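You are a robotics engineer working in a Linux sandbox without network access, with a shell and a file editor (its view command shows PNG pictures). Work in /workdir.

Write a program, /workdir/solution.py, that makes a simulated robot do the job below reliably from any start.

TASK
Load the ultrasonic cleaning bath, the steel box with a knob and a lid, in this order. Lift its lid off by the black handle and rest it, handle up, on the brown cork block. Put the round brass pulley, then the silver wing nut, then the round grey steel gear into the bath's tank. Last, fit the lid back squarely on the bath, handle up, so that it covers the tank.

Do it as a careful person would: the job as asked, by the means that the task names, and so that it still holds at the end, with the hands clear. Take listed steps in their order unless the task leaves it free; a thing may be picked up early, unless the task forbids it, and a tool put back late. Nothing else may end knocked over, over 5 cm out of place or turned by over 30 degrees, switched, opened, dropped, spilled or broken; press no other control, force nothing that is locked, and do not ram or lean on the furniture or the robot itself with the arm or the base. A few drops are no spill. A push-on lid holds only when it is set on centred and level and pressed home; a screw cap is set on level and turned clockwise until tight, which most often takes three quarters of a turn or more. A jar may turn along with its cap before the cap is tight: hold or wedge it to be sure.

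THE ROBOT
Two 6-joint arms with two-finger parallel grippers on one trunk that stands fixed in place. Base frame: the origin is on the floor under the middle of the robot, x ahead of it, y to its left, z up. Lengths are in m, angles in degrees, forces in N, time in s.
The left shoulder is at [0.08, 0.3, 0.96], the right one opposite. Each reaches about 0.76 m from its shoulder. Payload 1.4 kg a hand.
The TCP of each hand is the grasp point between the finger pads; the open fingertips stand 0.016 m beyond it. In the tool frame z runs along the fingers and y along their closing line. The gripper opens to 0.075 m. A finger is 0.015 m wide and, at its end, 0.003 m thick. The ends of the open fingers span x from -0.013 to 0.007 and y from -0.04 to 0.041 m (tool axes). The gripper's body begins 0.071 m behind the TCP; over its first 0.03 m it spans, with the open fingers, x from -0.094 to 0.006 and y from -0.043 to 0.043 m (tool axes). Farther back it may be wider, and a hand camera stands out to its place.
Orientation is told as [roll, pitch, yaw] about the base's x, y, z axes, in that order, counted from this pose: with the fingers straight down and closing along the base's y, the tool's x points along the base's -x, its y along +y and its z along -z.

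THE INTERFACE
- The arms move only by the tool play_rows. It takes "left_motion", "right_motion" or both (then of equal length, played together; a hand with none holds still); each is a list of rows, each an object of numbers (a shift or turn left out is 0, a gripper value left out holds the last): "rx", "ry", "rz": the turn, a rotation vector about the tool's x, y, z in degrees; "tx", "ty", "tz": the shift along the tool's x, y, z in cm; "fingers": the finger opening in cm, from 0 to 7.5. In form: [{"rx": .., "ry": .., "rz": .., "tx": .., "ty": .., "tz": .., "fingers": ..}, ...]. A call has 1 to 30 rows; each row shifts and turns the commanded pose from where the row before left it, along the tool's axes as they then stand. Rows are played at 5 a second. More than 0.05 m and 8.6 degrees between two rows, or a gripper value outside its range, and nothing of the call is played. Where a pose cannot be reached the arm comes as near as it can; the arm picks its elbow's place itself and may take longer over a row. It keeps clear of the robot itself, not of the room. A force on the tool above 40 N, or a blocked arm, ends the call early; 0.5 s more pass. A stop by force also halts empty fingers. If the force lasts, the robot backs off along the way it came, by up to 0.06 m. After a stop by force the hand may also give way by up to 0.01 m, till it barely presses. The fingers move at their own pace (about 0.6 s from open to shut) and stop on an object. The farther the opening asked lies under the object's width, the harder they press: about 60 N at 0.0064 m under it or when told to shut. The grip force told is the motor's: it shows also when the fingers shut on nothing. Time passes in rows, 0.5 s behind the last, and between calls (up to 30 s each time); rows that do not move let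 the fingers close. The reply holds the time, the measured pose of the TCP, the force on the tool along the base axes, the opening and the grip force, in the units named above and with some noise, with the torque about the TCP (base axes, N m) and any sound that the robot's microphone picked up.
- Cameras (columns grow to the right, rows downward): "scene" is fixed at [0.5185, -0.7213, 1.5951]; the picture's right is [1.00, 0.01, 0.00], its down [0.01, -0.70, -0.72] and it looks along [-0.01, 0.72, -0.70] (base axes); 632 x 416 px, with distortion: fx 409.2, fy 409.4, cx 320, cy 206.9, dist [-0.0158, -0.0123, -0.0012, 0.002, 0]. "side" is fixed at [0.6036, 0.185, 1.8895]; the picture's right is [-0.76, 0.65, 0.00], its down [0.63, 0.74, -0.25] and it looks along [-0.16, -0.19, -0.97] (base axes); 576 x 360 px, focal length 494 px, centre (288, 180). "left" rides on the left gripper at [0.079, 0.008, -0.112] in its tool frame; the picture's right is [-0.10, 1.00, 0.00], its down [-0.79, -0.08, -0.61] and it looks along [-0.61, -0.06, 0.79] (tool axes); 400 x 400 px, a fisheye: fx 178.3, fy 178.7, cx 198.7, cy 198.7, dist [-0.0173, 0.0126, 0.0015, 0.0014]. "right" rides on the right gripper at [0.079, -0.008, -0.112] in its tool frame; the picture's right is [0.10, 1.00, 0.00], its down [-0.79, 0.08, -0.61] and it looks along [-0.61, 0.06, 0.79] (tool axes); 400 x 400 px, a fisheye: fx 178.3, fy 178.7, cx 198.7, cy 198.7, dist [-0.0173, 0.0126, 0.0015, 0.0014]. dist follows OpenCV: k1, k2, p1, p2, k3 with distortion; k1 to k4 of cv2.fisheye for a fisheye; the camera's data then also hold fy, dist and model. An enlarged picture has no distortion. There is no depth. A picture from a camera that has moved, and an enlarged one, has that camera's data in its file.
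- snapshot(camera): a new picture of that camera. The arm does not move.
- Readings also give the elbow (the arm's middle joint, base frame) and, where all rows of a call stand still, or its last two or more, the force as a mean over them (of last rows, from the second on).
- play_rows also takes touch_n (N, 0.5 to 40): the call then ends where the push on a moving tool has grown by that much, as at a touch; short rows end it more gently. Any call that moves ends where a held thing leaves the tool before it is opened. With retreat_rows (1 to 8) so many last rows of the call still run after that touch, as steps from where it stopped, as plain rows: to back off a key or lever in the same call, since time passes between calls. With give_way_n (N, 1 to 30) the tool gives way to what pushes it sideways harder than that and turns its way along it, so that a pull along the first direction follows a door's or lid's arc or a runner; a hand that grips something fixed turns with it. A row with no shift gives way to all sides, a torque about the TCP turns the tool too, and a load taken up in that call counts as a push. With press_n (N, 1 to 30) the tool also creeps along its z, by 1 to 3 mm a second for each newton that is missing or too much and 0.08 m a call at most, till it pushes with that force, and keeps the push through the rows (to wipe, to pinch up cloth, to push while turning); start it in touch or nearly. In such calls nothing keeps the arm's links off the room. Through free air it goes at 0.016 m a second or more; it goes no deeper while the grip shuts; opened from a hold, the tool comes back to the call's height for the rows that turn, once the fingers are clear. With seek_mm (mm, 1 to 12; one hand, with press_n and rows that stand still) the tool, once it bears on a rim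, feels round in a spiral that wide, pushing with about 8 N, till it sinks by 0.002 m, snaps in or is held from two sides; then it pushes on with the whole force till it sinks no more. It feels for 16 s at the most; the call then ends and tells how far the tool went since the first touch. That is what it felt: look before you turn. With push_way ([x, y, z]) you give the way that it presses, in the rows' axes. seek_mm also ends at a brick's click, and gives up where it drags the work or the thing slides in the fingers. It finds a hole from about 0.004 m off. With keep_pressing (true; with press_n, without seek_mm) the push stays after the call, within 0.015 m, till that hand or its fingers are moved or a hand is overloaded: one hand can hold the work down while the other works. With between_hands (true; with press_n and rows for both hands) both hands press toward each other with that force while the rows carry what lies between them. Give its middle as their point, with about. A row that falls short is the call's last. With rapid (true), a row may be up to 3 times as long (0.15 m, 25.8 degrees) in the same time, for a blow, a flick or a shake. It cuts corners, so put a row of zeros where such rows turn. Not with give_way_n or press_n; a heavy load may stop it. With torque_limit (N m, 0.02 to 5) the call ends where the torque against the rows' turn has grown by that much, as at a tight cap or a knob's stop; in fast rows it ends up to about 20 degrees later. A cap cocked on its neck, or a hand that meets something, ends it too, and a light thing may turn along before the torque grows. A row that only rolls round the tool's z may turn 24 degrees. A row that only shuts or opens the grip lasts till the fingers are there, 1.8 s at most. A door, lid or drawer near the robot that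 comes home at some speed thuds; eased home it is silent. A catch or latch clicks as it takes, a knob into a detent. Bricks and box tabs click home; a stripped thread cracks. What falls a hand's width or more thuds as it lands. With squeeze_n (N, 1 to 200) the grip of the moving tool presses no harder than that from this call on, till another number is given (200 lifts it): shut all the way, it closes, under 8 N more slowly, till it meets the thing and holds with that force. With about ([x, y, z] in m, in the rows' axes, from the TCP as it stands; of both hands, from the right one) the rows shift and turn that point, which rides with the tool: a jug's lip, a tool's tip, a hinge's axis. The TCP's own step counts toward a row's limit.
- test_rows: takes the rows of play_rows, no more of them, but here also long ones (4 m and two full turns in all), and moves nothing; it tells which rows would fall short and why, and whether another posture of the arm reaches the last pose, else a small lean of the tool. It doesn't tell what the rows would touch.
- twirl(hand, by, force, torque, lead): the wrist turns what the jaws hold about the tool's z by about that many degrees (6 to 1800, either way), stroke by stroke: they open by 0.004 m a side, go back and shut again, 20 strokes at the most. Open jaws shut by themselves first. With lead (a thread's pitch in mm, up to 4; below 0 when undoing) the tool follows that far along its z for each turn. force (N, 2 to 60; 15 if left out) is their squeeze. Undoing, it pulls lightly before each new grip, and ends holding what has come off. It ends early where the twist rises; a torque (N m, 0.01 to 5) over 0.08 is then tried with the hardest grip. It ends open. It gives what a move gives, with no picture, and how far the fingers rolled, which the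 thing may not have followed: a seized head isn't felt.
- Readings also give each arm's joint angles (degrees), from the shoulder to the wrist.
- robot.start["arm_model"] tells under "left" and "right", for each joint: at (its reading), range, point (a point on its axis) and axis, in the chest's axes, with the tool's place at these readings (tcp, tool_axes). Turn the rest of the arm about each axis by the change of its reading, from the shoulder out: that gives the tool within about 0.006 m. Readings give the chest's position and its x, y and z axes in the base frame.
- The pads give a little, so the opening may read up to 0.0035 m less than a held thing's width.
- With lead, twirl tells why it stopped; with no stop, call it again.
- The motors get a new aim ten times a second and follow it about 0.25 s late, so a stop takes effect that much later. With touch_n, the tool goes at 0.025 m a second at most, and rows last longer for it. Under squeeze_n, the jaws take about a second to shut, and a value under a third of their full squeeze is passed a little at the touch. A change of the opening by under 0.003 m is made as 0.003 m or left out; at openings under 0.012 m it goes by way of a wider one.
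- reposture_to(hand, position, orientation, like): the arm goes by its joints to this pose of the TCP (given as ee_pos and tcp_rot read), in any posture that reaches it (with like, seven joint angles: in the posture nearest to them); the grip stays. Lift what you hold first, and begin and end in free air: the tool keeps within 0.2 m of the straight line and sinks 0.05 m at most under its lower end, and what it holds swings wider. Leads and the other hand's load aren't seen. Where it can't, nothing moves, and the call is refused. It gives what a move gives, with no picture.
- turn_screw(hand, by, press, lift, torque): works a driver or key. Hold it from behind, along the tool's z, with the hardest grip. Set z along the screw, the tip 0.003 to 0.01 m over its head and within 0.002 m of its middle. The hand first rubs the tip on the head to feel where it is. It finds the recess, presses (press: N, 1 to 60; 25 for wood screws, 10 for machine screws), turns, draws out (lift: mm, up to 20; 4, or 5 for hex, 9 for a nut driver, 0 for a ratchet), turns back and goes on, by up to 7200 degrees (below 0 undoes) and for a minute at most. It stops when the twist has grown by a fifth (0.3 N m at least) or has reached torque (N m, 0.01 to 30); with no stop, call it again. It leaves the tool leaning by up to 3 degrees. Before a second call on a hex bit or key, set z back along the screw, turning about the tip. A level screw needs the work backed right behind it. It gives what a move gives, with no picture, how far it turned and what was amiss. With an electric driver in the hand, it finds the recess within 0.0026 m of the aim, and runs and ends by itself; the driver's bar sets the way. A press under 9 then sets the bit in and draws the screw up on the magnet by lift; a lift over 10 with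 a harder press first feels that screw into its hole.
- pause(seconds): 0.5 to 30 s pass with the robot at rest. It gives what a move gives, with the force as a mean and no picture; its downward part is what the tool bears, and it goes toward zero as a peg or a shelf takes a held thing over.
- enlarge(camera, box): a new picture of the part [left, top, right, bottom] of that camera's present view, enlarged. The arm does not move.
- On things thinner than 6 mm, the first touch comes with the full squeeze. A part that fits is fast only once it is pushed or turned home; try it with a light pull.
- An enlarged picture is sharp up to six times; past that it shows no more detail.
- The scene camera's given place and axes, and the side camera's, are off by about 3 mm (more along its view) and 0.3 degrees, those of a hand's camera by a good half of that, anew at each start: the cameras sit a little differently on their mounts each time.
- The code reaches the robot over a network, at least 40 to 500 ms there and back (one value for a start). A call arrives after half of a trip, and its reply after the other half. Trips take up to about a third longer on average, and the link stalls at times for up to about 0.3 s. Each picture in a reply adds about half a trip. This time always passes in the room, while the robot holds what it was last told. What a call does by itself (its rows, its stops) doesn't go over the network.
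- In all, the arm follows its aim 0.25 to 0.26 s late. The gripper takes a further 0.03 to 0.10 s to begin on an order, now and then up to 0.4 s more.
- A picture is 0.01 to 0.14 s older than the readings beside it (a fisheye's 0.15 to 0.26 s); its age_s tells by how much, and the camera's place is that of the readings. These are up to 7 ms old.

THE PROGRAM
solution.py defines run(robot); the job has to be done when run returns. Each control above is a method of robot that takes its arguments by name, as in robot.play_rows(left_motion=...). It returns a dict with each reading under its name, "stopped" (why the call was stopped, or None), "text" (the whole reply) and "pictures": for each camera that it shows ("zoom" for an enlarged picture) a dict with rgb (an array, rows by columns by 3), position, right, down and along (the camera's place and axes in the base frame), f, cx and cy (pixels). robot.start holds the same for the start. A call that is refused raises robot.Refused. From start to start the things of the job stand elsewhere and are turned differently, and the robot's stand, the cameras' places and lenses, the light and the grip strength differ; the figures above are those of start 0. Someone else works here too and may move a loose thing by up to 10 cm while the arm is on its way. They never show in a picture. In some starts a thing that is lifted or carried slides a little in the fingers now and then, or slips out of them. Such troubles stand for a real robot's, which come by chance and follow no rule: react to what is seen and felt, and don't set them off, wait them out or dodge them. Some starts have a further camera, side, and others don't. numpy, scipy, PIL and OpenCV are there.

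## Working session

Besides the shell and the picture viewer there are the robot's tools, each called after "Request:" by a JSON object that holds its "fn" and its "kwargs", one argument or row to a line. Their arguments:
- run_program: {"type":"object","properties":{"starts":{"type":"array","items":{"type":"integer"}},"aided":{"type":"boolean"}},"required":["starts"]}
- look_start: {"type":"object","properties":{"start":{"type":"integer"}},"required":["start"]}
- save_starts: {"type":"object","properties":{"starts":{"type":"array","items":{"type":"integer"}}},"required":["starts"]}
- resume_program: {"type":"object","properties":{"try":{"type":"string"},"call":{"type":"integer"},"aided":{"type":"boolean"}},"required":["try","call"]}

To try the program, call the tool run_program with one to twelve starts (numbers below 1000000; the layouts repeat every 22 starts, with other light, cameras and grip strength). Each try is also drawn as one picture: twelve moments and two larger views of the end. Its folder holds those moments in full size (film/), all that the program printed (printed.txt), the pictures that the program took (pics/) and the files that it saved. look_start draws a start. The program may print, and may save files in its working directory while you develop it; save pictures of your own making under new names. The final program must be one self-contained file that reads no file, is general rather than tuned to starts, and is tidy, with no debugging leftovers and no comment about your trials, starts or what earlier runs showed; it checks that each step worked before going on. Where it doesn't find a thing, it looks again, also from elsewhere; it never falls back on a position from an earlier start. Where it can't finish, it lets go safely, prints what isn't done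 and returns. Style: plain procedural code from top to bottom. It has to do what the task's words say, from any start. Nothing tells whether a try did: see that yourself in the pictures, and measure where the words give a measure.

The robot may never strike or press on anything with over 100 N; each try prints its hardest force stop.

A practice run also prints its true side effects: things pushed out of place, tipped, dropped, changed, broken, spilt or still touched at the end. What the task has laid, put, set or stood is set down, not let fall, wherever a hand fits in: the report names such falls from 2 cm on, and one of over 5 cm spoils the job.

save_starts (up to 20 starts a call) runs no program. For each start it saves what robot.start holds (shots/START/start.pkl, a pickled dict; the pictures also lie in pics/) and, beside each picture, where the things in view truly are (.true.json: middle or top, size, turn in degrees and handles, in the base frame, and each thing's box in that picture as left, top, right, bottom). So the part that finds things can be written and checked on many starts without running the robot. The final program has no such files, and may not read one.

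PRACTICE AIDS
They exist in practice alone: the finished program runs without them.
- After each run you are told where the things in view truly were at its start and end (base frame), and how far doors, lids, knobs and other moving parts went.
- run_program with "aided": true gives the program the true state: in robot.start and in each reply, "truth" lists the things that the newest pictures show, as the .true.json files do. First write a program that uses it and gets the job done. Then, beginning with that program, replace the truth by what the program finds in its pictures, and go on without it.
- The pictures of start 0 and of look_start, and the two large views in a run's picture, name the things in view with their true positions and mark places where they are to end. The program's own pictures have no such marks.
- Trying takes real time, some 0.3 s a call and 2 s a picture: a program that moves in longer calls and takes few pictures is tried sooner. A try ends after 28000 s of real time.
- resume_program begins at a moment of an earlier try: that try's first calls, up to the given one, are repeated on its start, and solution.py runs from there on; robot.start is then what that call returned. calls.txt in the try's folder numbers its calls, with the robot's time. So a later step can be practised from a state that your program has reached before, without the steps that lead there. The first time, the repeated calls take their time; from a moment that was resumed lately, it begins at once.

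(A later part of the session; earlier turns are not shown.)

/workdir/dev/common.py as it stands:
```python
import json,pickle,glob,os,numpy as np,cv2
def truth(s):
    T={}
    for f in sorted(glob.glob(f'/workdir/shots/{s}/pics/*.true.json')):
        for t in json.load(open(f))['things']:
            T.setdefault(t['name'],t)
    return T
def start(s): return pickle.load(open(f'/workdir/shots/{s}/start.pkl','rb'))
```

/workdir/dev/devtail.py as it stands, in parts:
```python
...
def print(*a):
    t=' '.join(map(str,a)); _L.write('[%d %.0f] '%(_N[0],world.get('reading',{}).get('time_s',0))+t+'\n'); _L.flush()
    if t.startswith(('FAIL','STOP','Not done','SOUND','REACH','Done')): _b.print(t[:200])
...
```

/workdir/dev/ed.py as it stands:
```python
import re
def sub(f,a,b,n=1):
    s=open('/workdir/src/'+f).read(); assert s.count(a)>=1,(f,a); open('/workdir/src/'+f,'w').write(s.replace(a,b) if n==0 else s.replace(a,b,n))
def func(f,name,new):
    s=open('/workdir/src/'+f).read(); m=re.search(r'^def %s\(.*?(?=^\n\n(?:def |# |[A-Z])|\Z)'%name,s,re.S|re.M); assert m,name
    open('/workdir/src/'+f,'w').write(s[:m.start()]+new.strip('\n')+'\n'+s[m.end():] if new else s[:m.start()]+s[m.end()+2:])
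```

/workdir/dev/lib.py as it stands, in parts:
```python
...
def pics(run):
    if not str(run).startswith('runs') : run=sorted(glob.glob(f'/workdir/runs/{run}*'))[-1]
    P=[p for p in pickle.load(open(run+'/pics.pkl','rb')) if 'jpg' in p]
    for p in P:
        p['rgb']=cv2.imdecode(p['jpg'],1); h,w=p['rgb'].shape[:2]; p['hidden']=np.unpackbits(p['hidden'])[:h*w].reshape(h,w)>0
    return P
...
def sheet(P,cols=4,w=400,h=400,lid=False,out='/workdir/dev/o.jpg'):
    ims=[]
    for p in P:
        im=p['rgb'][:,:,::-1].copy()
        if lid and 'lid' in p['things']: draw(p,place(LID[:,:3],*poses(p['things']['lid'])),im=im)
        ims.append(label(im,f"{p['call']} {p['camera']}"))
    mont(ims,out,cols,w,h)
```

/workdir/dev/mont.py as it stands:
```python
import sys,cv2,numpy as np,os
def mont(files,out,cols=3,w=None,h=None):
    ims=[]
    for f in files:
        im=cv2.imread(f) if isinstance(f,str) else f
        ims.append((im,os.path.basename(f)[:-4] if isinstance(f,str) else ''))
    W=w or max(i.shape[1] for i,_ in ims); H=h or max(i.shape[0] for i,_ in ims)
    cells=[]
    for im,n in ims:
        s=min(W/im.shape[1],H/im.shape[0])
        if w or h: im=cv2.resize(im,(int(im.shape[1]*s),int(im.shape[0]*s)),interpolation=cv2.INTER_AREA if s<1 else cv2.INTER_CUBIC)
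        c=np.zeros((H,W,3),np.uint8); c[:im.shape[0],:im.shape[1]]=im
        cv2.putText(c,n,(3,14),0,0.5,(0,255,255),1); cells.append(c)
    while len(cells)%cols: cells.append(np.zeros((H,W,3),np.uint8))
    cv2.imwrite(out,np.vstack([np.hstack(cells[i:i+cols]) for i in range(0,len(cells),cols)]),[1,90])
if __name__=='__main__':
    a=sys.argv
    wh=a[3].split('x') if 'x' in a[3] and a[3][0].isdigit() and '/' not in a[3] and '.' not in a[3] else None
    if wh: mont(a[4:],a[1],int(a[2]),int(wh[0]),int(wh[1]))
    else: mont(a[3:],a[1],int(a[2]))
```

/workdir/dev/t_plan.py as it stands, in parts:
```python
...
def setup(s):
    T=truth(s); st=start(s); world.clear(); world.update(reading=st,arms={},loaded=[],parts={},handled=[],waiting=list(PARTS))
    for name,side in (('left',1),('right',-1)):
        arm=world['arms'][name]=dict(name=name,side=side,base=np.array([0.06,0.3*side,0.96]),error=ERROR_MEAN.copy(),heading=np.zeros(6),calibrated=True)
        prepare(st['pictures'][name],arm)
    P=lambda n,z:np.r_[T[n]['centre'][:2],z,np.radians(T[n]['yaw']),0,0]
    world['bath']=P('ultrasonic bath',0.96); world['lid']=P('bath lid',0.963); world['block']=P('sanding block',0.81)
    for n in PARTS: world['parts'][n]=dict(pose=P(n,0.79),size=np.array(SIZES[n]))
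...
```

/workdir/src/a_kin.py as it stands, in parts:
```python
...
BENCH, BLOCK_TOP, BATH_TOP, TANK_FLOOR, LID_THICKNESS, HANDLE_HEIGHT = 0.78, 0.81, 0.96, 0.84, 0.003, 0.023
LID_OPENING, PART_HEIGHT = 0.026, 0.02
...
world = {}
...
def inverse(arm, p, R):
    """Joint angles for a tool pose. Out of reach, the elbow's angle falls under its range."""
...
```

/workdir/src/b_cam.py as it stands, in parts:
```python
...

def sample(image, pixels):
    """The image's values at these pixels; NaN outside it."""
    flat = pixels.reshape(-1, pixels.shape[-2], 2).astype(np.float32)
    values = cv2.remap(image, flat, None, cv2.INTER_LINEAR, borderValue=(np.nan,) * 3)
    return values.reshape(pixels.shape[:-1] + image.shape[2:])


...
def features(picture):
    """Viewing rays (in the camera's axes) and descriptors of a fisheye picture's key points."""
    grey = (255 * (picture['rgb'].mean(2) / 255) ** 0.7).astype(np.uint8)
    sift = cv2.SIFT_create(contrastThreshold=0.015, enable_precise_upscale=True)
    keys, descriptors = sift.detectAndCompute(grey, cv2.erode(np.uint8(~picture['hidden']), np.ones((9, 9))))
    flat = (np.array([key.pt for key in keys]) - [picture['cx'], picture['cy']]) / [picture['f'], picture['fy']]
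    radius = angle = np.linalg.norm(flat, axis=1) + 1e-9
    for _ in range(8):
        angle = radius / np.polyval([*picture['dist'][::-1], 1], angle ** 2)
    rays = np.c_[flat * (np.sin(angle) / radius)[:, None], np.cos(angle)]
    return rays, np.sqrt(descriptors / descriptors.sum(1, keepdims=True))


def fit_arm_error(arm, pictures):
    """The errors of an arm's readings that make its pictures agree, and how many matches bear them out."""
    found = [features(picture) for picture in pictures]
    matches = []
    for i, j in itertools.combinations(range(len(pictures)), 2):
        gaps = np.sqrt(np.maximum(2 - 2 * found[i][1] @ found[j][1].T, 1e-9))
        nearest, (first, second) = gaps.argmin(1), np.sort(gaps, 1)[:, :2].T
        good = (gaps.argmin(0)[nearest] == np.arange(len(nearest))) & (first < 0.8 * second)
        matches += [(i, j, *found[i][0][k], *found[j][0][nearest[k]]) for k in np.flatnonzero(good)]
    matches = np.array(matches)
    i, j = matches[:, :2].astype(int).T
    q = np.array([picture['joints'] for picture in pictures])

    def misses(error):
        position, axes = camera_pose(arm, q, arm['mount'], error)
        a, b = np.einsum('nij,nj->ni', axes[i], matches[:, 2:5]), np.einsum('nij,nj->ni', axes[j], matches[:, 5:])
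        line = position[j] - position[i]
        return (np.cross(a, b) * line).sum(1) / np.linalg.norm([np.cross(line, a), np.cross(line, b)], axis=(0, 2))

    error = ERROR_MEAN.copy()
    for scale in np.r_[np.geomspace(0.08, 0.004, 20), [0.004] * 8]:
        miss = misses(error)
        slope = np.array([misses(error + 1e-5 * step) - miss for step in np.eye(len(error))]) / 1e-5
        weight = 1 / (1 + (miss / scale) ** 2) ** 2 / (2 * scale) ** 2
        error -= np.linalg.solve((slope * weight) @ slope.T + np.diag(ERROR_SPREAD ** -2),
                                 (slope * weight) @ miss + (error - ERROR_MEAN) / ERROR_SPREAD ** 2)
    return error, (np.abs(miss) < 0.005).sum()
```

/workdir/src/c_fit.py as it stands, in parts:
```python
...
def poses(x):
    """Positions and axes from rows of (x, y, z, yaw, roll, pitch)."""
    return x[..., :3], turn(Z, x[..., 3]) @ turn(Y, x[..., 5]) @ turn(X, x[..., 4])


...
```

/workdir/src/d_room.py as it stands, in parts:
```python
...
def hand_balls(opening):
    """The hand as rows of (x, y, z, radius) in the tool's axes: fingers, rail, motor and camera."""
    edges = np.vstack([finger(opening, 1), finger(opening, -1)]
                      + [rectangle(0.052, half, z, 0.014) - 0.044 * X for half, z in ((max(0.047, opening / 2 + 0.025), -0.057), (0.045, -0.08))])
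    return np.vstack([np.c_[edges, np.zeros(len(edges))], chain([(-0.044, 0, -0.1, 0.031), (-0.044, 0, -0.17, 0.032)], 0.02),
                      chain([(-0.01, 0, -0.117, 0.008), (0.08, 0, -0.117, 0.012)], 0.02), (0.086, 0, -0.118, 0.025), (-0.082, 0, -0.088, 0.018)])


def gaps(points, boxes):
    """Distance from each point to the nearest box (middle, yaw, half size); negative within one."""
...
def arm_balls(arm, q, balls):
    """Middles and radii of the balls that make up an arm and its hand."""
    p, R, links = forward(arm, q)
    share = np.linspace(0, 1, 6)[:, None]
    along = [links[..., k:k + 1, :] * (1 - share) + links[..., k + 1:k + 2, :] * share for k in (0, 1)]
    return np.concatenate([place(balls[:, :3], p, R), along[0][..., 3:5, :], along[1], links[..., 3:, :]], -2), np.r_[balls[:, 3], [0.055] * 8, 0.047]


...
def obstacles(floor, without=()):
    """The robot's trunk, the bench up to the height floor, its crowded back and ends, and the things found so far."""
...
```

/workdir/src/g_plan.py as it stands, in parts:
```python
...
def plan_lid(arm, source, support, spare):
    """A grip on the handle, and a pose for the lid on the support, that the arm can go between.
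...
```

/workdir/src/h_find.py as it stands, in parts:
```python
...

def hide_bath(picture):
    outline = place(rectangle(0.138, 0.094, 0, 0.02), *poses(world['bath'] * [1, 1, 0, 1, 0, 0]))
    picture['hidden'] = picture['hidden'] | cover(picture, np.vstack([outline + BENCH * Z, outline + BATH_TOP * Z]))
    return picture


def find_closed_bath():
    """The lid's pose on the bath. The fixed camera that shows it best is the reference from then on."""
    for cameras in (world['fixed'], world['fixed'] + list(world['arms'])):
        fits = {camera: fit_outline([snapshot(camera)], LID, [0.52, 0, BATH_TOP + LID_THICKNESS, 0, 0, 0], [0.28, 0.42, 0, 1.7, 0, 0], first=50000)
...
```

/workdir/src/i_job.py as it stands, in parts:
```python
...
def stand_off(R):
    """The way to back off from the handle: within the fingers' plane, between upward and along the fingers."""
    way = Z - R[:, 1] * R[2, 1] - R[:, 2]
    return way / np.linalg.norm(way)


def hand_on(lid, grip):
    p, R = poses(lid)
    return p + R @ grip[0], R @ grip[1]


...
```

Request:
{"fn": "run_program", "kwargs": {
  "starts": [0,6,11,9],
  "aided": true
}}

```text
start 0: the program ran to its end; ended at 601 s after 263 calls; force stops 0; side effects: none; picture: runs/014_start0/film.png
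truly, at the start (base frame, m): bath lid middle [0.59, 0.01, 0.976], turned -90.0 degrees; sanding block middle [0.541, 0.22, 0.795], turned -99.0 degrees; brass pulley middle [0.63, -0.264, 0.79], turned 68.0 degrees; wing nut middle [0.533, -0.197, 0.79], turned -122.0 degrees; steel gear middle [0.606, -0.343, 0.789], turned -12.0 degrees; ultrasonic bath middle [0.602, 0.01, 0.87], turned -90.0 degrees; ultrasonic bath power button middle [0.512, -0.085, 0.806], slid to -0.0 (shut 0.0, open 0.002); ultrasonic bath timer knob middle [0.506, -0.024, 0.812], turned to 0.0 degrees (shut 0.0, open 270.0); large screwdriver middle [0.594, 0.593, 0.792], turned -112.0 degrees; bath plug middle [0.702, -0.144, 0.8], turned -85.0 degrees; t-handle key middle [0.645, 0.535, 0.784], turned -35.0 degrees; digital scale tare button middle [0.759, -0.28, 0.799], slid to -0.0 (shut 0.0, open 0.002); bath cord middle [0.696, -0.095, 0.794]; sheet offcut middle [0.746, 0.455, 0.781], turned -90.0 degrees; small screwdriver middle [0.589, 0.656, 0.786], turned -128.0 degrees; aluminium bar middle [0.795, 0.289, 0.791], turned 87.0 degrees
truly, at the end (base frame, m): bath lid middle [0.545, 0.254, 0.826], turned 0.0 degrees; sanding block middle [0.541, 0.22, 0.795], turned -99.0 degrees; brass pulley middle [0.628, 0.097, 0.85], turned 136.0 degrees; wing nut middle [0.635, 0.021, 0.851], turned 113.0 degrees; steel gear middle [0.626, 0.09, 0.87], turned 75.0 degrees; ultrasonic bath middle [0.602, 0.01, 0.87], turned -90.0 degrees; feed handwheel middle [0.512, 0.73, 0.815], turned to 0.0 degrees (shut 0.0, open 360.0)
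truly, parts that move: ultrasonic bath power button slides from 0 (shut) to 2 (open) mm: -0 at the start, -0 to -0 on the way, -0 at the end; ultrasonic bath timer knob turns from 0 (shut) to 270 (open) degrees: 0 at the start, 0 to 0 on the way, 0 at the end; digital scale tare button slides from 0 (shut) to 2 (open) mm: -0 at the start, -0 to -0 on the way, -0 at the end; feed handwheel turns from 0 (shut) to 360 (open) degrees: 0 at the start, 0 to 0 on the way, 0 at the end; tailstock handwheel turns from 0 (shut) to 360 (open) degrees: -0 at the start, -0 to -0 on the way, -0 at the end; drill lever turns from 0 (shut) to 72 (open) degrees: -0 at the start, -0 to -0 on the way, -0 at the end; drill switch turns from 0 (shut) to 24 (open) degrees: 0 at the start, 0 to 0 on the way, 0 at the end; drill quill slides from 0 (shut) to 36 (open) mm: -0 at the start, -0 to -0 on the way, -0 at the end
Not done: lid back on the bath

start 6: the program ran to its end; ended at 672 s after 321 calls; force stops 0; side effects: none; picture: runs/014_start6/film.png
truly, at the start (base frame, m): bath lid middle [0.59, 0.21, 0.976], turned -90.0 degrees; sanding block middle [0.568, 0.536, 0.795], turned -159.0 degrees; brass pulley middle [0.626, -0.115, 0.79], turned -138.0 degrees; wing nut middle [0.474, 0.139, 0.79], turned 150.0 degrees; steel gear middle [0.631, 0.019, 0.789], turned 154.0 degrees; ultrasonic bath middle [0.602, 0.21, 0.87], turned -90.0 degrees; ultrasonic bath timer knob middle [0.506, 0.176, 0.812], turned to 0.0 degrees (shut 0.0, open 270.0); ultrasonic bath power button middle [0.512, 0.115, 0.806], slid to -0.0 (shut 0.0, open 0.002); emery stick middle [0.741, 0.245, 0.785], turned 85.0 degrees; bath cord middle [0.696, 0.105, 0.794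]; job card middle [0.755, -0.285, 0.781], turned -96.0 degrees; bath plug middle [0.702, 0.056, 0.8], turned -85.0 degrees; measuring jug middle [0.771, -0.462, 0.845], turned -140.0 degrees; hand file middle [0.788, 0.236, 0.791], turned 94.0 degrees; digital scale tare button middle [0.759, -0.08, 0.799], slid to -0.0 (shut 0.0, open 0.002); brass bar middle [0.795, 0.446, 0.791], turned 86.0 degrees
truly, at the end (base frame, m): bath lid middle [0.595, 0.207, 0.976], turned -90.0 degrees; sanding block middle [0.568, 0.536, 0.795], turned -159.0 degrees; brass pulley middle [0.62, 0.175, 0.85], turned 36.0 degrees; steel gear middle [0.619, 0.123, 0.849], turned -134.0 degrees; ultrasonic bath middle [0.602, 0.21, 0.87], turned -90.0 degrees
truly, parts that move: ultrasonic bath timer knob turns from 0 (shut) to 270 (open) degrees: 0 at the start, 0 to 0 on the way, 0 at the end; ultrasonic bath power button slides from 0 (shut) to 2 (open) mm: -0 at the start, -0 to -0 on the way, -0 at the end; digital scale tare button slides from 0 (shut) to 2 (open) mm: -0 at the start, -0 to -0 on the way, -0 at the end; drill lever turns from 0 (shut) to 72 (open) degrees: -0 at the start, -0 to -0 on the way, -0 at the end; drill switch turns from 0 (shut) to 24 (open) degrees: 0 at the start, 0 to 0 on the way, 0 at the end; drill quill slides from 0 (shut) to 36 (open) mm: -0 at the start, -0 to -0 on the way, -0 at the end; drill chuck turns from 0 (shut) to 360 (open) degrees: 0 at the start, 0 to 0 on the way, 0 at the end; motor shaft turns from 0 (shut) to 360 (open) degrees: -0 at the start, -0 to -0 on the way, -0 at the end
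Done.

start 11: the program ran to its end; ended at 580 s after 248 calls; force stops 0; side effects: none; picture: runs/014_start11/film.png
truly, at the start (base frame, m): bath lid middle [0.49, 0.21, 0.976], turned -90.0 degrees; sanding block middle [0.386, 0.413, 0.795], turned 91.0 degrees; brass pulley middle [0.488, -0.1, 0.79], turned 157.0 degrees; wing nut middle [0.38, 0.101, 0.79], turned -33.0 degrees; steel gear middle [0.453, 0.028, 0.789], turned -119.0 degrees; ultrasonic bath middle [0.502, 0.21, 0.87], turned -90.0 degrees; ultrasonic bath timer knob middle [0.406, 0.176, 0.812], turned to 0.0 degrees (shut 0.0, open 270.0); ultrasonic bath power button middle [0.412, 0.115, 0.806], slid to -0.0 (shut 0.0, open 0.002); job card middle [0.655, -0.285, 0.781], turned -96.0 degrees; measuring jug middle [0.671, -0.462, 0.845], turned -140.0 degrees; emery stick middle [0.641, 0.245, 0.785], turned 85.0 degrees; digital scale tare button middle [0.659, -0.08, 0.799], slid to -0.0 (shut 0.0, open 0.002); bath cord middle [0.596, 0.105, 0.794]; ink pad middle [0.775, -0.335, 0.788], turned -90.0 degrees; inspection stamp middle [0.77, -0.24, 0.811], turned -67.0 degrees; bath plug middle [0.602, 0.056, 0.8], turned -85.0 degrees
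truly, at the end (base frame, m): bath lid middle [0.391, 0.444, 0.826], turned 8.0 degrees; sanding block middle [0.387, 0.414, 0.795], turned 91.0 degrees; brass pulley middle [0.503, 0.161, 0.85], turned -62.0 degrees; wing nut middle [0.39, 0.113, 0.79], turned -35.0 degrees; steel gear middle [0.509, 0.225, 0.849], turned -167.0 degrees; ultrasonic bath middle [0.502, 0.21, 0.87], turned -90.0 degrees; large screwdriver middle [0.494, 0.793, 0.792], turned -112.0 degrees; ultrasonic bath timer knob middle [0.406, 0.176, 0.812], turned to 0.0 degrees (shut 0.0, open 270.0)
truly, parts that move: ultrasonic bath timer knob turns from 0 (shut) to 270 (open) degrees: 0 at the start, 0 to 0 on the way, 0 at the end; ultrasonic bath power button slides from 0 (shut) to 2 (open) mm: -0 at the start, -0 to -0 on the way, -0 at the end; digital scale tare button slides from 0 (shut) to 2 (open) mm: -0 at the start, -0 to -0 on the way, -0 at the end; drill lever turns from 0 (shut) to 72 (open) degrees: -0 at the start, -0 to -0 on the way, -0 at the end; drill switch turns from 0 (shut) to 24 (open) degrees: 0 at the start, 0 to 0 on the way, 0 at the end; drill quill slides from 0 (shut) to 36 (open) mm: -0 at the start, -0 to -0 on the way, -0 at the end; table clamp screw turns from 0 (shut) to 360 (open) degrees: 0 at the start, 0 to 0 on the way, 0 at the end
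Not done: steel gear in the tank, lid back on the bath

start 9: the program ran to its end; ended at 614 s after 263 calls; force stops 0; side effects: none; picture: runs/014_start9/film.png
truly, at the start (base frame, m): bath lid middle [0.595, -0.079, 0.976], turned -94.0 degrees; sanding block middle [0.525, 0.236, 0.795], turned 151.0 degrees; brass pulley middle [0.565, -0.373, 0.79], turned 87.0 degrees; wing nut middle [0.506, -0.422, 0.79], turned 34.0 degrees; steel gear middle [0.502, -0.349, 0.789], turned -21.0 degrees; ultrasonic bath middle [0.607, -0.08, 0.87], turned -94.0 degrees; ultrasonic bath power button middle [0.511, -0.168, 0.806], slid to -0.0 (shut 0.0, open 0.002); ultrasonic bath timer knob middle [0.508, -0.107, 0.812], turned to 0.0 degrees (shut 0.0, open 270.0); large screwdriver middle [0.594, 0.493, 0.792], turned -112.0 degrees; t-handle key middle [0.645, 0.435, 0.784], turned -35.0 degrees; bath plug middle [0.702, -0.243, 0.8], turned -83.0 degrees; small screwdriver middle [0.589, 0.556, 0.786], turned -128.0 degrees; bath cord middle [0.698, -0.193, 0.795]; black lever middle [0.655, 0.502, 0.787], turned -162.0 degrees; feed handwheel middle [0.512, 0.63, 0.815], turned to 0.0 degrees (shut 0.0, open 360.0); tailstock handwheel middle [0.576, 0.612, 0.883], turned to -0.0 degrees (shut 0.0, open 360.0)
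truly, at the end (base frame, m): bath lid middle [0.604, -0.081, 0.976], turned -91.0 degrees; sanding block middle [0.525, 0.236, 0.795], turned 151.0 degrees; brass pulley middle [0.624, 0.007, 0.85], turned 179.0 degrees; wing nut middle [0.643, -0.065, 0.85], turned -97.0 degrees; steel gear middle [0.632, -0.162, 0.849], turned 114.0 degrees; ultrasonic bath middle [0.607, -0.08, 0.87], turned -94.0 degrees; cross slide handwheel middle [0.434, 0.753, 0.827], turned to -0.0 degrees (shut 0.0, open 360.0); feed handwheel middle [0.512, 0.63, 0.815], turned to 0.0 degrees (shut 0.0, open 360.0); tailstock handwheel middle [0.576, 0.612, 0.883], turned to -0.0 degrees (shut 0.0, open 360.0); cross slide middle [0.522, 0.743, 0.849], slid to -0.0 (shut -0.022, open 0.009)
truly, parts that move: ultrasonic bath power button slides from 0 (shut) to 2 (open) mm: -0 at the start, -0 to -0 on the way, -0 at the end; ultrasonic bath timer knob turns from 0 (shut) to 270 (open) degrees: 0 at the start, 0 to 0 on the way, 0 at the end; feed handwheel turns from 0 (shut) to 360 (open) degrees: 0 at the start, 0 to 0 on the way, 0 at the end; tailstock handwheel turns from 0 (shut) to 360 (open) degrees: -0 at the start, -0 to -0 on the way, -0 at the end; digital scale tare button slides from 0 (shut) to 2 (open) mm: -0 at the start, -0 to -0 on the way, -0 at the end; cross slide handwheel turns from 0 (shut) to 360 (open) degrees: -0 at the start, -0 to -0 on the way, -0 at the end; cross slide slides from -22 (shut) to 9 (open) mm: -0 at the start, -0 to -0 on the way, -0 at the end; lathe carriage slides from -66 (shut) to 18 (open) mm: 0 at the start, 0 to 0 on the way, 0 at the end
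Done.
```

```bash
cd /workdir; cat > dev/log.sh <<'E'
#!/bin/bash
# usage: log.sh run from to
sed 's/array//g; s/  */ /g; s/\[ /[/g' runs/$1*/dev.txt | grep -v 'TRUE tank\| note \|TEXT' | awk -F'[[ ]' -v a=${2:-0} -v b=${3:-9999} '$2>=a && $2<=b' | cut -c1-${4:-190}
E
chmod +x dev/log.sh; dev/log.sh 014_start0 20 | grep -v 'down [369]\|down 12'
```

```text
[22 50] calib left 721 0.34 [-4.8 -0. 2. 0.3] [-0.3 -1. 0.3 -1.5 0.5 0.3]
[23 50] block guesses [(([429.3, 217. ]), 0.17)]
[25 58] block [538. 224.5 810. -97.4] 0.46 [0.56, 0.58, 0.61]
[25 58] TRUE block [3. -4.5 0. ] yaw -2 tilt 0 z 0.795
[25 58] lid plan left 5.4 [25.3 47.7 89.8] [-30.7 -8.6]
[30 72] near lid [0.9 -7. 0. -0. ] 0.27 [0.7 1. ] 0.38
[36 82] grip 0.0073 [1.4 -0.9 0.8]
[40 90] carry 0.0073 1.5
[41 90] TRUE carry [-1.7 -2.8 0. ] yaw 0 tilt 0 z 1.008
[44 101] carry 0.0073 1.3
[45 101] TRUE carry [4.6 -3.1 -1. ] yaw 0 tilt 1 z 1.007
[47 106] carry 0.0073 0.9
[48 106] TRUE carry [5.6 -1.1 -1. ] yaw 0 tilt 1 z 0.837
[50 111] touch True 0.015 [5.1 -2.2 -0.9] [-2.2, 0.8, 5.3]
[55 123] lid [545.2 254.1 813. 0.6] 0.53 [-0.2 0.2 -0.7 -0.3 0.8 -0.5] 0.54
[55 123] TRUE found [-0.2 -0.1 -0. ] yaw -1 tilt 0 z 0.826
[58 135] rim [12.2 -3.6 0. -0.1] 0.64
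[58 135] tank plan left [8.2 3.3 2.9 3. -1.7] [17.8 10.5 55.6] [72.5 23.3 15.9] [58. 31. 14. 8. 9. 8.] [45.8] 0.192
[58 135] tank plan right [7.6 1.8 0.2 -1.7 -2. ] [162.3 -11.5 55.9] [-72.2 24.7 16.1] [34. 23. 14. 8. 8. 8.] [20.1] 0.193
[59 135] brass pulley
[76 183] calib right 542 0.48 [15.6 0.1 5.7 0. ] [0. -0.4 -0.1 3. -0.8 -5.2]
[80 199] rim [-0.6 -0.6 0. 0.6] 0.46
[81 199] pick plan right 20.8 [-76.6 -0. 25.8]
[81 199] pick plan left -368.7 [-101.3 -6.9 48.7]
[85 212] close brass pulley [(([631.8, -267.6, 788. , 127.3]), ([37., 36.]), 989, 0.68, 0.79, 0.8)]
[85 212] pick plan right 20.8 [-122.2 0. 25.4]
[89 221] near [(([2.9, 6. ]), 1412)]
[89 221] TRUE near [-1.8 3.6 2. ] yaw -59 tilt 0 z 0.79
[89 221] crossed [-0.5 4.7 3.1]
[96 233] touch True 0.02 [2.6 -0.5 -3.7] [4.0, 0.1, 4.9]
[98 237] grip 0.0323 59.7 [2.1 -0.4 0.1] [-1.1 0. 9.6]
[101 241] TRUE lifted [-1.2 -1.5 -2.8] yaw 68 tilt 1 z 0.84
[101 241] tank plan right [9.4 6.1 6.1 5.2 1.5] [165.8 -8. 55.3] [-77.9 19.1 17. ] [33. 22. 14. 10. 10. 10.] [32.4] 0.193
[106 255] in place [-0.2 -0.2 0. 0.1] 0.27
[115 278] down 15 2.0 0.0323 [0.7, 0.1, 2.3]
[116 278] TRUE bottom [-1.7 -1.3 -0.6] yaw -38 tilt 30 z 0.865
[131 311] rim [-0.9 -0.1 0. 0.6] 0.46
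[132 311] newcomer 959.0 1627
[132 311] TRUE in [0.5 -3.5 2. ] yaw -44 tilt 0 z 0.85
[132 311] wing nut
[136 317] rim [-0.5 -0.6 0. 0.3] 0.43
[137 317] pick plan right 20.1 [0.1 -0. 35.5]
[137 317] pick plan left -51.0 [-154.5 28.6 38.3]
[140 322] close wing nut [(([536. , -200.1, 788. , 58.6]), ([39., 14.]), 192, 0.16, 0.6, 0.5)]
[140 322] pick plan right 20.3 [-0.1 -0. 33.3]
[143 329] near [(([3.3, 12. ]), 260)]
[143 329] TRUE near [-3. 3.1 2. ] yaw -1 tilt 0 z 0.79
[143 329] crossed [-1.4 2.3 6.8]
[150 341] touch True 0.02 [2.5 0.3 -6.2] [-0.8, -0.9, 3.8]
[152 343] MOVED wing nut [0.533, -0.197, 0.79] [0.536, -0.198, 0.79] -122.0 -120.0
[152 344] grip 0.0115 60.1 [3.5 0.9 -1.2] [-0.5 0. 9.4]
[154 347] TRUE lifted [-0.5 0.9 -4.2] yaw 60 tilt 3 z 0.837
[154 347] tank plan right [7.9 7.3 7.6 5.6 1.2] [2.7 28.1 -6.5] [-14.1 31.7 14.9] [55. 38. 20. 12. 8. 8.] [53.1] 0.177
[159 362] in place [-0.2 0.5 0. 0.2] 0.37
[166 380] down 15 2.0 0.0114 [-0.7, 0.4, 0.9]
[167 380] TRUE bottom [-2.6 -0.6 -3.9] yaw -62 tilt 51 z 0.859
[182 416] rim [-0. -0.6 0. 0.6] 0.45
[183 416] newcomer 527.0 570
[183 416] TRUE in [-1.3 0.7 3. ] yaw -67 tilt 50 z 0.851
[183 416] steel gear
[186 421] rim [1.3 -3.1 0. -0.1] 0.42
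[187 421] pick plan right 21.2 [-177.4 -0. 20. ]
[187 421] pick plan left -455.3 [130. 6.9 48.7]
[190 426] close steel gear [(([607.2, -344.4, 788. , -138.9]), ([39., 39.]), 1065, 0.25, 0.79, 0.7)]
[190 426] pick plan right 21.2 [130.7 -0. 20.2]
[193 434] near [(([0.6, -2.3]), 1232)]
[193 434] TRUE near [-1.2 1.4 1. ] yaw -53 tilt 0 z 0.789
[193 434] crossed [-0.2 -2. 0.8]
[199 445] touch True 0.02 [-0.2 0.1 -2.1] [-2.6, 0.8, 5.4]
[201 448] grip 0.0364 59.6 [0.1 1.1 3.3] [-3.4 -0. 10.2]
[205 454] TRUE lifted [-2.4 1. -3.7] yaw -12 tilt 0 z 0.831
[205 454] tank plan right [5.8 5.5 5.5 5.6 1.2] [164.3 -10.6 56.4] [-79.2 22.9 24.2] [74. 43. 17. 10. 10. 10.] [68.1] 0.183
[211 470] in place [-0.3 0.6 0. 0.2] 0.35
[218 489] down 15 2.0 0.0364 [3.2, 1.3, 1.4]
[219 489] TRUE bottom [-2.4 0.7 -2. ] yaw 78 tilt 38 z 0.873
[229 511] rim [0. -0.4 0. 0.3] 0.42
[230 511] newcomer 304.0 1136
[230 511] TRUE in [4.3 17.4 22. ] yaw 75 tilt 0 z 0.87
[230 511] lid back
[233 522] rim [-0. 0.3 0. -0. ] 0.64
[235 527] lid [543.2 253.2 813. 0.3] 0.56 [-1. 0.3 -0.7 0.2 0.3 -0.5] 0.56
[235 527] TRUE found [1.8 0.8 -0. ] yaw -0 tilt 0 z 0.826
[235 527] lid plan left 8.4 [26.2 48.7 -60.4] [-0. -0.]
[238 535] seat [2.3 -9.1 0. -0.2] 0.19
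[240 540] lid [542.7 253.1 813. 0.7] 0.57 [-1.1 0.2 -0.2 -0.6 -0.5 -0.2] 0.57
[240 540] TRUE found [2.3 0.9 -0. ] yaw -1 tilt 0 z 0.826
[240 540] lid plan left 8.4 [26.2 48.7 -73.5] [-0. -0.]
[243 548] seat [2.1 -8.8 0. -0.2] 0.19
[245 553] lid [542.6 252.5 813. 0.1] 0.57 [-0.6 -0.1 0.2 0.1 -0.6 -0.3] 0.57
[245 553] TRUE found [2.4 1.5 -0. ] yaw -0 tilt 0 z 0.826
[245 553] lid plan left 8.4 [26.2 48.7 -51.6] [0. -0.]
[248 562] seat [2.2 -9. 0. -0.2] 0.19
[250 566] lid [541.8 252.9 813. 0.5] 0.58 [0.3 -0.1 -0.3 -0.3 0.3 -0.1] 0.58
[250 566] TRUE found [3.2 1.1 -0. ] yaw -1 tilt 0 z 0.826
[250 566] lid plan left 8.4 [26.2 48.7 -96.6] [0. -0.]
[253 574] seat [2.2 -9. 0. -0.1] 0.19
[255 579] lid [542.5 253.3 813. 0.4] 0.58 [0. 0. -1. 0. 1.4 -0.1] 0.58
[255 579] TRUE found [2.5 0.7 -0. ] yaw -0 tilt 0 z 0.826
[255 579] lid plan left 8.4 [26.2 48.7 -62.8] [-0. -0.]
[258 587] seat [2.2 -9.2 0. -0.1] 0.19
[260 592] lid [542.2 253.9 813. 0.4] 0.56 [0.5 0.5 -0.8 -0.2 1. 0.1] 0.57
[260 592] TRUE found [2.8 0.1 -0. ] yaw -0 tilt 0 z 0.826
[260 592] lid plan left 8.4 [26.2 48.7 -42.8] [-0. 0.]
[263 601] seat [2.2 -8.8 0. -0.1] 0.19
[263 601] Not done: lid back on the bath
[263 601] cpu 57 drift [([-0.4, 0.2, 0. , 0.1, -0.4, -0.7]), ([-0. , 0.2, 0.2, -0.4, 0.1, 0.4])]
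```

```bash
cd /workdir && dev/log.sh 014_start11 130 | grep -v 'down [369]\|down 12'; echo; dev/log.sh 014_start6 160 | grep  'close\|newcomer\|TRUE in\|seat\|grip\|bottom'
```

```text
[132 309] close wing nut [(([381. , 109.2, 788. , 144.1]), ([29., 14.]), 176, 0.01, 0.62, 0.8)]
[132 309] pick plan left 5.8 [180. 18.9 44.2]
[135 316] near [(([6.9, -1.2]), 383)]
[135 316] TRUE near [4. -1.2 2. ] yaw 3 tilt 0 z 0.79
[135 316] crossed [1.9 1.7 3. ]
[141 328] touch True 0.02 [1.3 -1.6 -6.3] [-10.4, 5.7, 16.6]
[143 331] MOVED wing nut [0.385, 0.108, 0.79] [0.388, 0.111, 0.791] -33.0 -35.0
[143 332] grip 0.001 56.8 [1.2 -1.5 -1.2] [3.5 0. 14.3]
[144 332] MOVED wing nut [0.388, 0.111, 0.791] [0.39, 0.113, 0.79] -35.0 -35.0
[146 336] TRUE lifted [10.5 -1.5 -45.7] yaw -35 tilt 0 z 0.79
[146 336] pick plan left 5.7 [180. 19. 44.2]
[146 336] pick plan right 7.9 [-0. -13.2 -8.6]
[149 341] close wing nut [(([381.6, 117.2, 788. , 115.2]), ([23., 6.]), 70, 0.01, 0.81, 2.5)]
[151 346] close wing nut [(([448.2, 25.7, 788. , 142.4]), ([39., 27.]), 758, 0.1, 0.82, 1.1)]
[151 346] pick plan left 9.5 [175.1 4.5 -0.6]
[154 353] near [(([2.2, 5.8]), 1097)]
[154 353] TRUE near [-58.2 87.3 2. ] yaw 3 tilt 0 z 0.79
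[154 353] crossed [2.6 4.6 -1.9]
[163 371] touch True 0.02 [0.9 -1.3 -4. ] [1.9, -1.7, 5.6]
[165 375] grip 0.0367 57.6 [0.2 -1.1 1.4] [-3.1 0. 10.2]
[168 380] TRUE lifted [-59.4 82.6 -43.7] yaw -35 tilt 0 z 0.79
[168 380] tank plan left [12.2 12.1 11.7 11.3 10.1] [-1.3 7. -7.8] [-17.8 7.4 4.1] [74. 46. 21. 15. 11. 11.] [60.2] 0.185
[172 392] in place [0.4 0. 0. -0.2] 0.3
[177 408] down 15 1.2 0.0367 [-1.1, 1.3, 0.7]
[178 408] TRUE bottom [-117.3 -112.9 -63.3] yaw -35 tilt 0 z 0.79
[187 428] rim [1.7 2.6 0. 0.4] 0.32
[188 428] newcomer 961.0 1593
[188 428] TRUE in [-119.5 -113.3 -58. ] yaw -35 tilt 0 z 0.79
[188 428] steel gear
[190 431] rim [1.6 3.2 0. 0. ] 0.34
[191 431] pick plan left 16.9 [126. -6.8 -22.2]
[191 431] pick plan right 17.4 [0.7 0.2 40.9]
[197 443] close steel gear [(([635.8, -236.6, 788. , -144.6]), ([87., 45.]), 1891, 0.06, 0.52, 2.5)]
[203 457] close steel gear []
[210 478] close steel gear [(([643.9, 659.9, 788. , -146.2]), ([56., 47.]), 1349, 0.02, 0.86, 1.4)]
[213 490] close steel gear [(([648.9, 492.1, 788. , -140.4]), ([89., 47.]), 2083, 0.49, 0.52, 3.1)]
[232 538] calib right 752 0.54 [-15.8 2.3 5.6 0.6] [0.6 -0.7 -0.1 -1.8 2.7 5.1]
[238 553] close steel gear []
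[246 569] close steel gear [(([637. , 652.9, 788. , -147.5]), ([60., 48.]), 1439, 0.01, 0.84, 1.5)]
[248 580] Not done: steel gear in the tank, lid back on the bath
[248 580] cpu 43 drift [([0.1, 0.7, -0.8, 0.5, 0.2, -0.2]), ([-0.1, -0.2, -0. , 0.9, -0.2, -0.3])]

[160 348] TRUE bottom [3.3 -2.5 4.4] yaw 39 tilt 36 z 0.861
[171 373] newcomer 943.0 1513
[171 373] TRUE in [3.2 1.2 2. ] yaw 36 tilt 0 z 0.85
[178 382] close wing nut [(([470.7, 137.8, 788. , 154. ]), ([26., 14.]), 167, -0.08, 0.65, 1.1)]
[187 399] grip 0.0112 49.5 [1.1 -0.2 0.1] [1.4 0. 13.5]
[204 436] TRUE bottom [5.3 -0.2 2.7] yaw -69 tilt 57 z 0.858
[218 461] newcomer 250.0 394
[218 461] TRUE in [5.5 -6.1 2. ] yaw -78 tilt 0 z 0.85
[224 468] close steel gear [(([625.7, 18. , 788. , 105.9]), ([39., 39.]), 1047, 0.03, 0.79, 0.2)]
[233 488] close steel gear [(([627.1, 21.7, 788. , 61.1]), ([39., 38.]), 1051, 0.04, 0.79, 0.2)]
[254 526] grip 0.0361 49.9 [-0.7 0.2 -3.3] [-0.8 0. 13.8]
[272 565] TRUE bottom [4.4 0.2 1.5] yaw 32 tilt 64 z 0.861
[286 594] newcomer 944.0 1768
[286 594] TRUE in [3.4 -1.7 1. ] yaw 46 tilt 0 z 0.849
[302 635] grip 0.0073 [0.3 0.7 -0.2]
[321 672] seat [-0.6 -5.3 0. 0.5] 0.42
```

```bash
cd /workdir && python3 - <<'E'
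exec(open('dev/lib.py').read())
P=[p for p in pics('014_start11') if 128<=p['call']<=154]
for p in P:
    world['bath']=p['things']['bath']; hide_bath(p); p['rgb']=np.clip(255*(p['rgb']/255)**0.7,0,255).astype(np.uint8); p['rgb'][p['hidden'],0]=150
sheet(P,4,330,330)
E
```

```text
(no output)
```

View /workdir/dev/o.jpg

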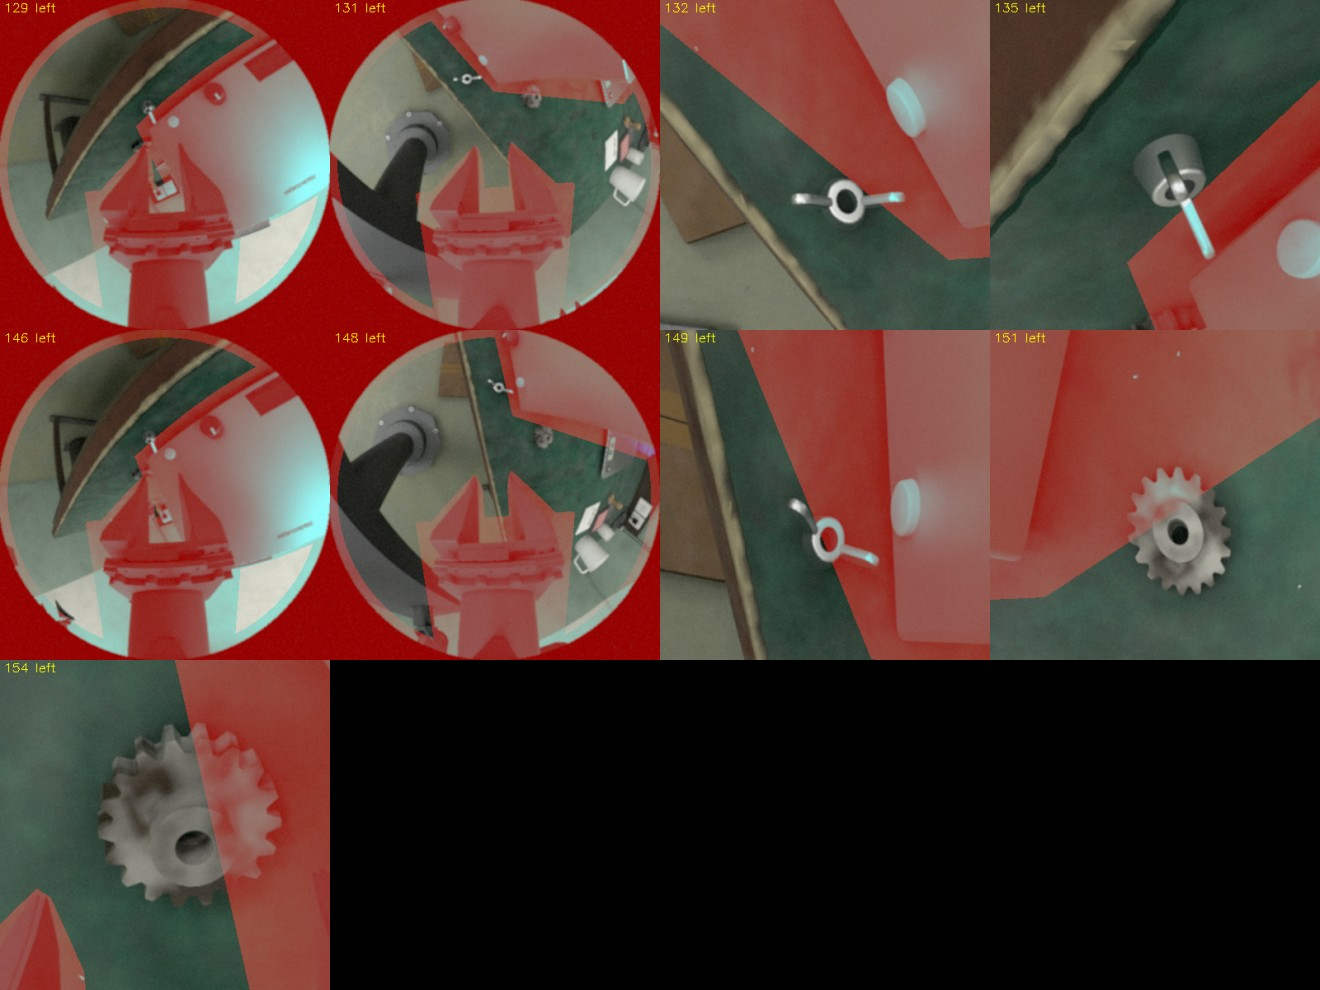

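```bash
cd /workdir && python3 - <<'E'
exec(open('dev/ed.py').read())
sub('b_cam.py','''def sample(image''','''def viewing_rays(picture, pixels):
    """The directions, in the camera's axes, in which these pixels look."""
    flat = (pixels - [picture['cx'], picture['cy']]) / [picture['f'], picture.get('fy', picture['f'])]
    if picture.get('model') != 'fisheye':
        return np.concatenate([flat, np.ones_like(flat[..., :1])], -1)
    radius = angle = np.linalg.norm(flat, axis=-1, keepdims=True) + 1e-9
    for _ in range(8):
        angle = radius / np.polyval([*picture['dist'][::-1], 1], angle ** 2)
    return np.concatenate([flat * np.sin(angle) / radius, np.cos(angle)], -1)


def sample(image''')
s=open('src/b_cam.py').read()
i=s.index("    flat = (np.array([key.pt for key in keys])"); j=s.index("\n\ndef fit_arm_error")
open('src/b_cam.py','w').write(s[:i]+"    return viewing_rays(picture, np.array([key.pt for key in keys])), np.sqrt(descriptors / descriptors.sum(1, keepdims=True))\n"+s[j:])
func('h_find.py','hide_bath','''
def hide_bath(picture):
    """The picture with the pixels masked whose rays meet the bath."""
    p, R = poses(world['bath'])
    rays = viewing_rays(picture, np.indices(picture['hidden'].shape[::-1]).T) @ (picture['axes'].T @ R)
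    corners = np.array([(-0.137, -0.09, BENCH + 0.005 - p[2]), (0.137, 0.09, 0)])
    meets = (corners - (picture['position'] - p) @ R) / (rays[:, :, None] + 1e-12)
    return dict(picture, hidden=picture['hidden'] | (meets.max(2).min(-1) > np.maximum(meets.min(2).max(-1), 0)))
''')
E
python3 - <<'E'
exec(open('/workdir/dev/t_plan.py').read().split("if __name__")[0])
P=[p for p in pics('014_start11') if p['call'] in (131,132,135,149,151,154)]+[p for p in pics('014_start0') if p['call'] in (23,25)]
for i,p in enumerate(P):
    world['bath']=p['things']['bath']; p=P[i]=hide_bath(p); p['rgb']=np.clip(255*(p['rgb']/255)**0.7,0,255).astype(np.uint8); p['rgb'][p['hidden'],0]=150
sheet(P,4,330,330)
setup(0); world['parts']={}; L=world['arms']['left']; world['lid']=np.array([0.543,0.253,0.813,0,0,0])
g,tg=plan_lid(L,world['lid'],world['bath']+[-0.006,0,0.003,0,0,0],(0,0))
p,R=hand_on(world['lid'],g); near=inverse(L,p+0.055*stand_off(R),R); print(np.degrees(near),np.degrees(inverse(L,p,R)))
for q in (near,inverse(L,p,R)):
    pts,rad=arm_balls(L,q[None],hand_balls(LID_OPENING))
    print([(round(float((gaps(pts,[b])-rad).min()*1000)),int((gaps(pts,[b])-rad).argmin())) for b in obstacles(BENCH+0.025)],len(rad))
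E
```

```text
  lid plan left 8.7 [ 25.   48.7 -47.4] [0. 0.]
[ 20.   21.2 116.9  -3.7 121.3  -4.9] [ 16.   30.2 116.1 -13.6 118.3  -8.1]
[(133, 131), (129, 131), (58, 34), (255, 27), (365, 27), (431, 56), (717, 139), (83, 31), (129, 78), (2, 72), (50, 34), (34, 34)] 140
[(125, 131), (138, 131), (13, 34), (231, 27), (341, 27), (409, 56), (728, 139), (60, 78), (126, 75), (14, 102), (5, 34), (4, 34)] 140
```

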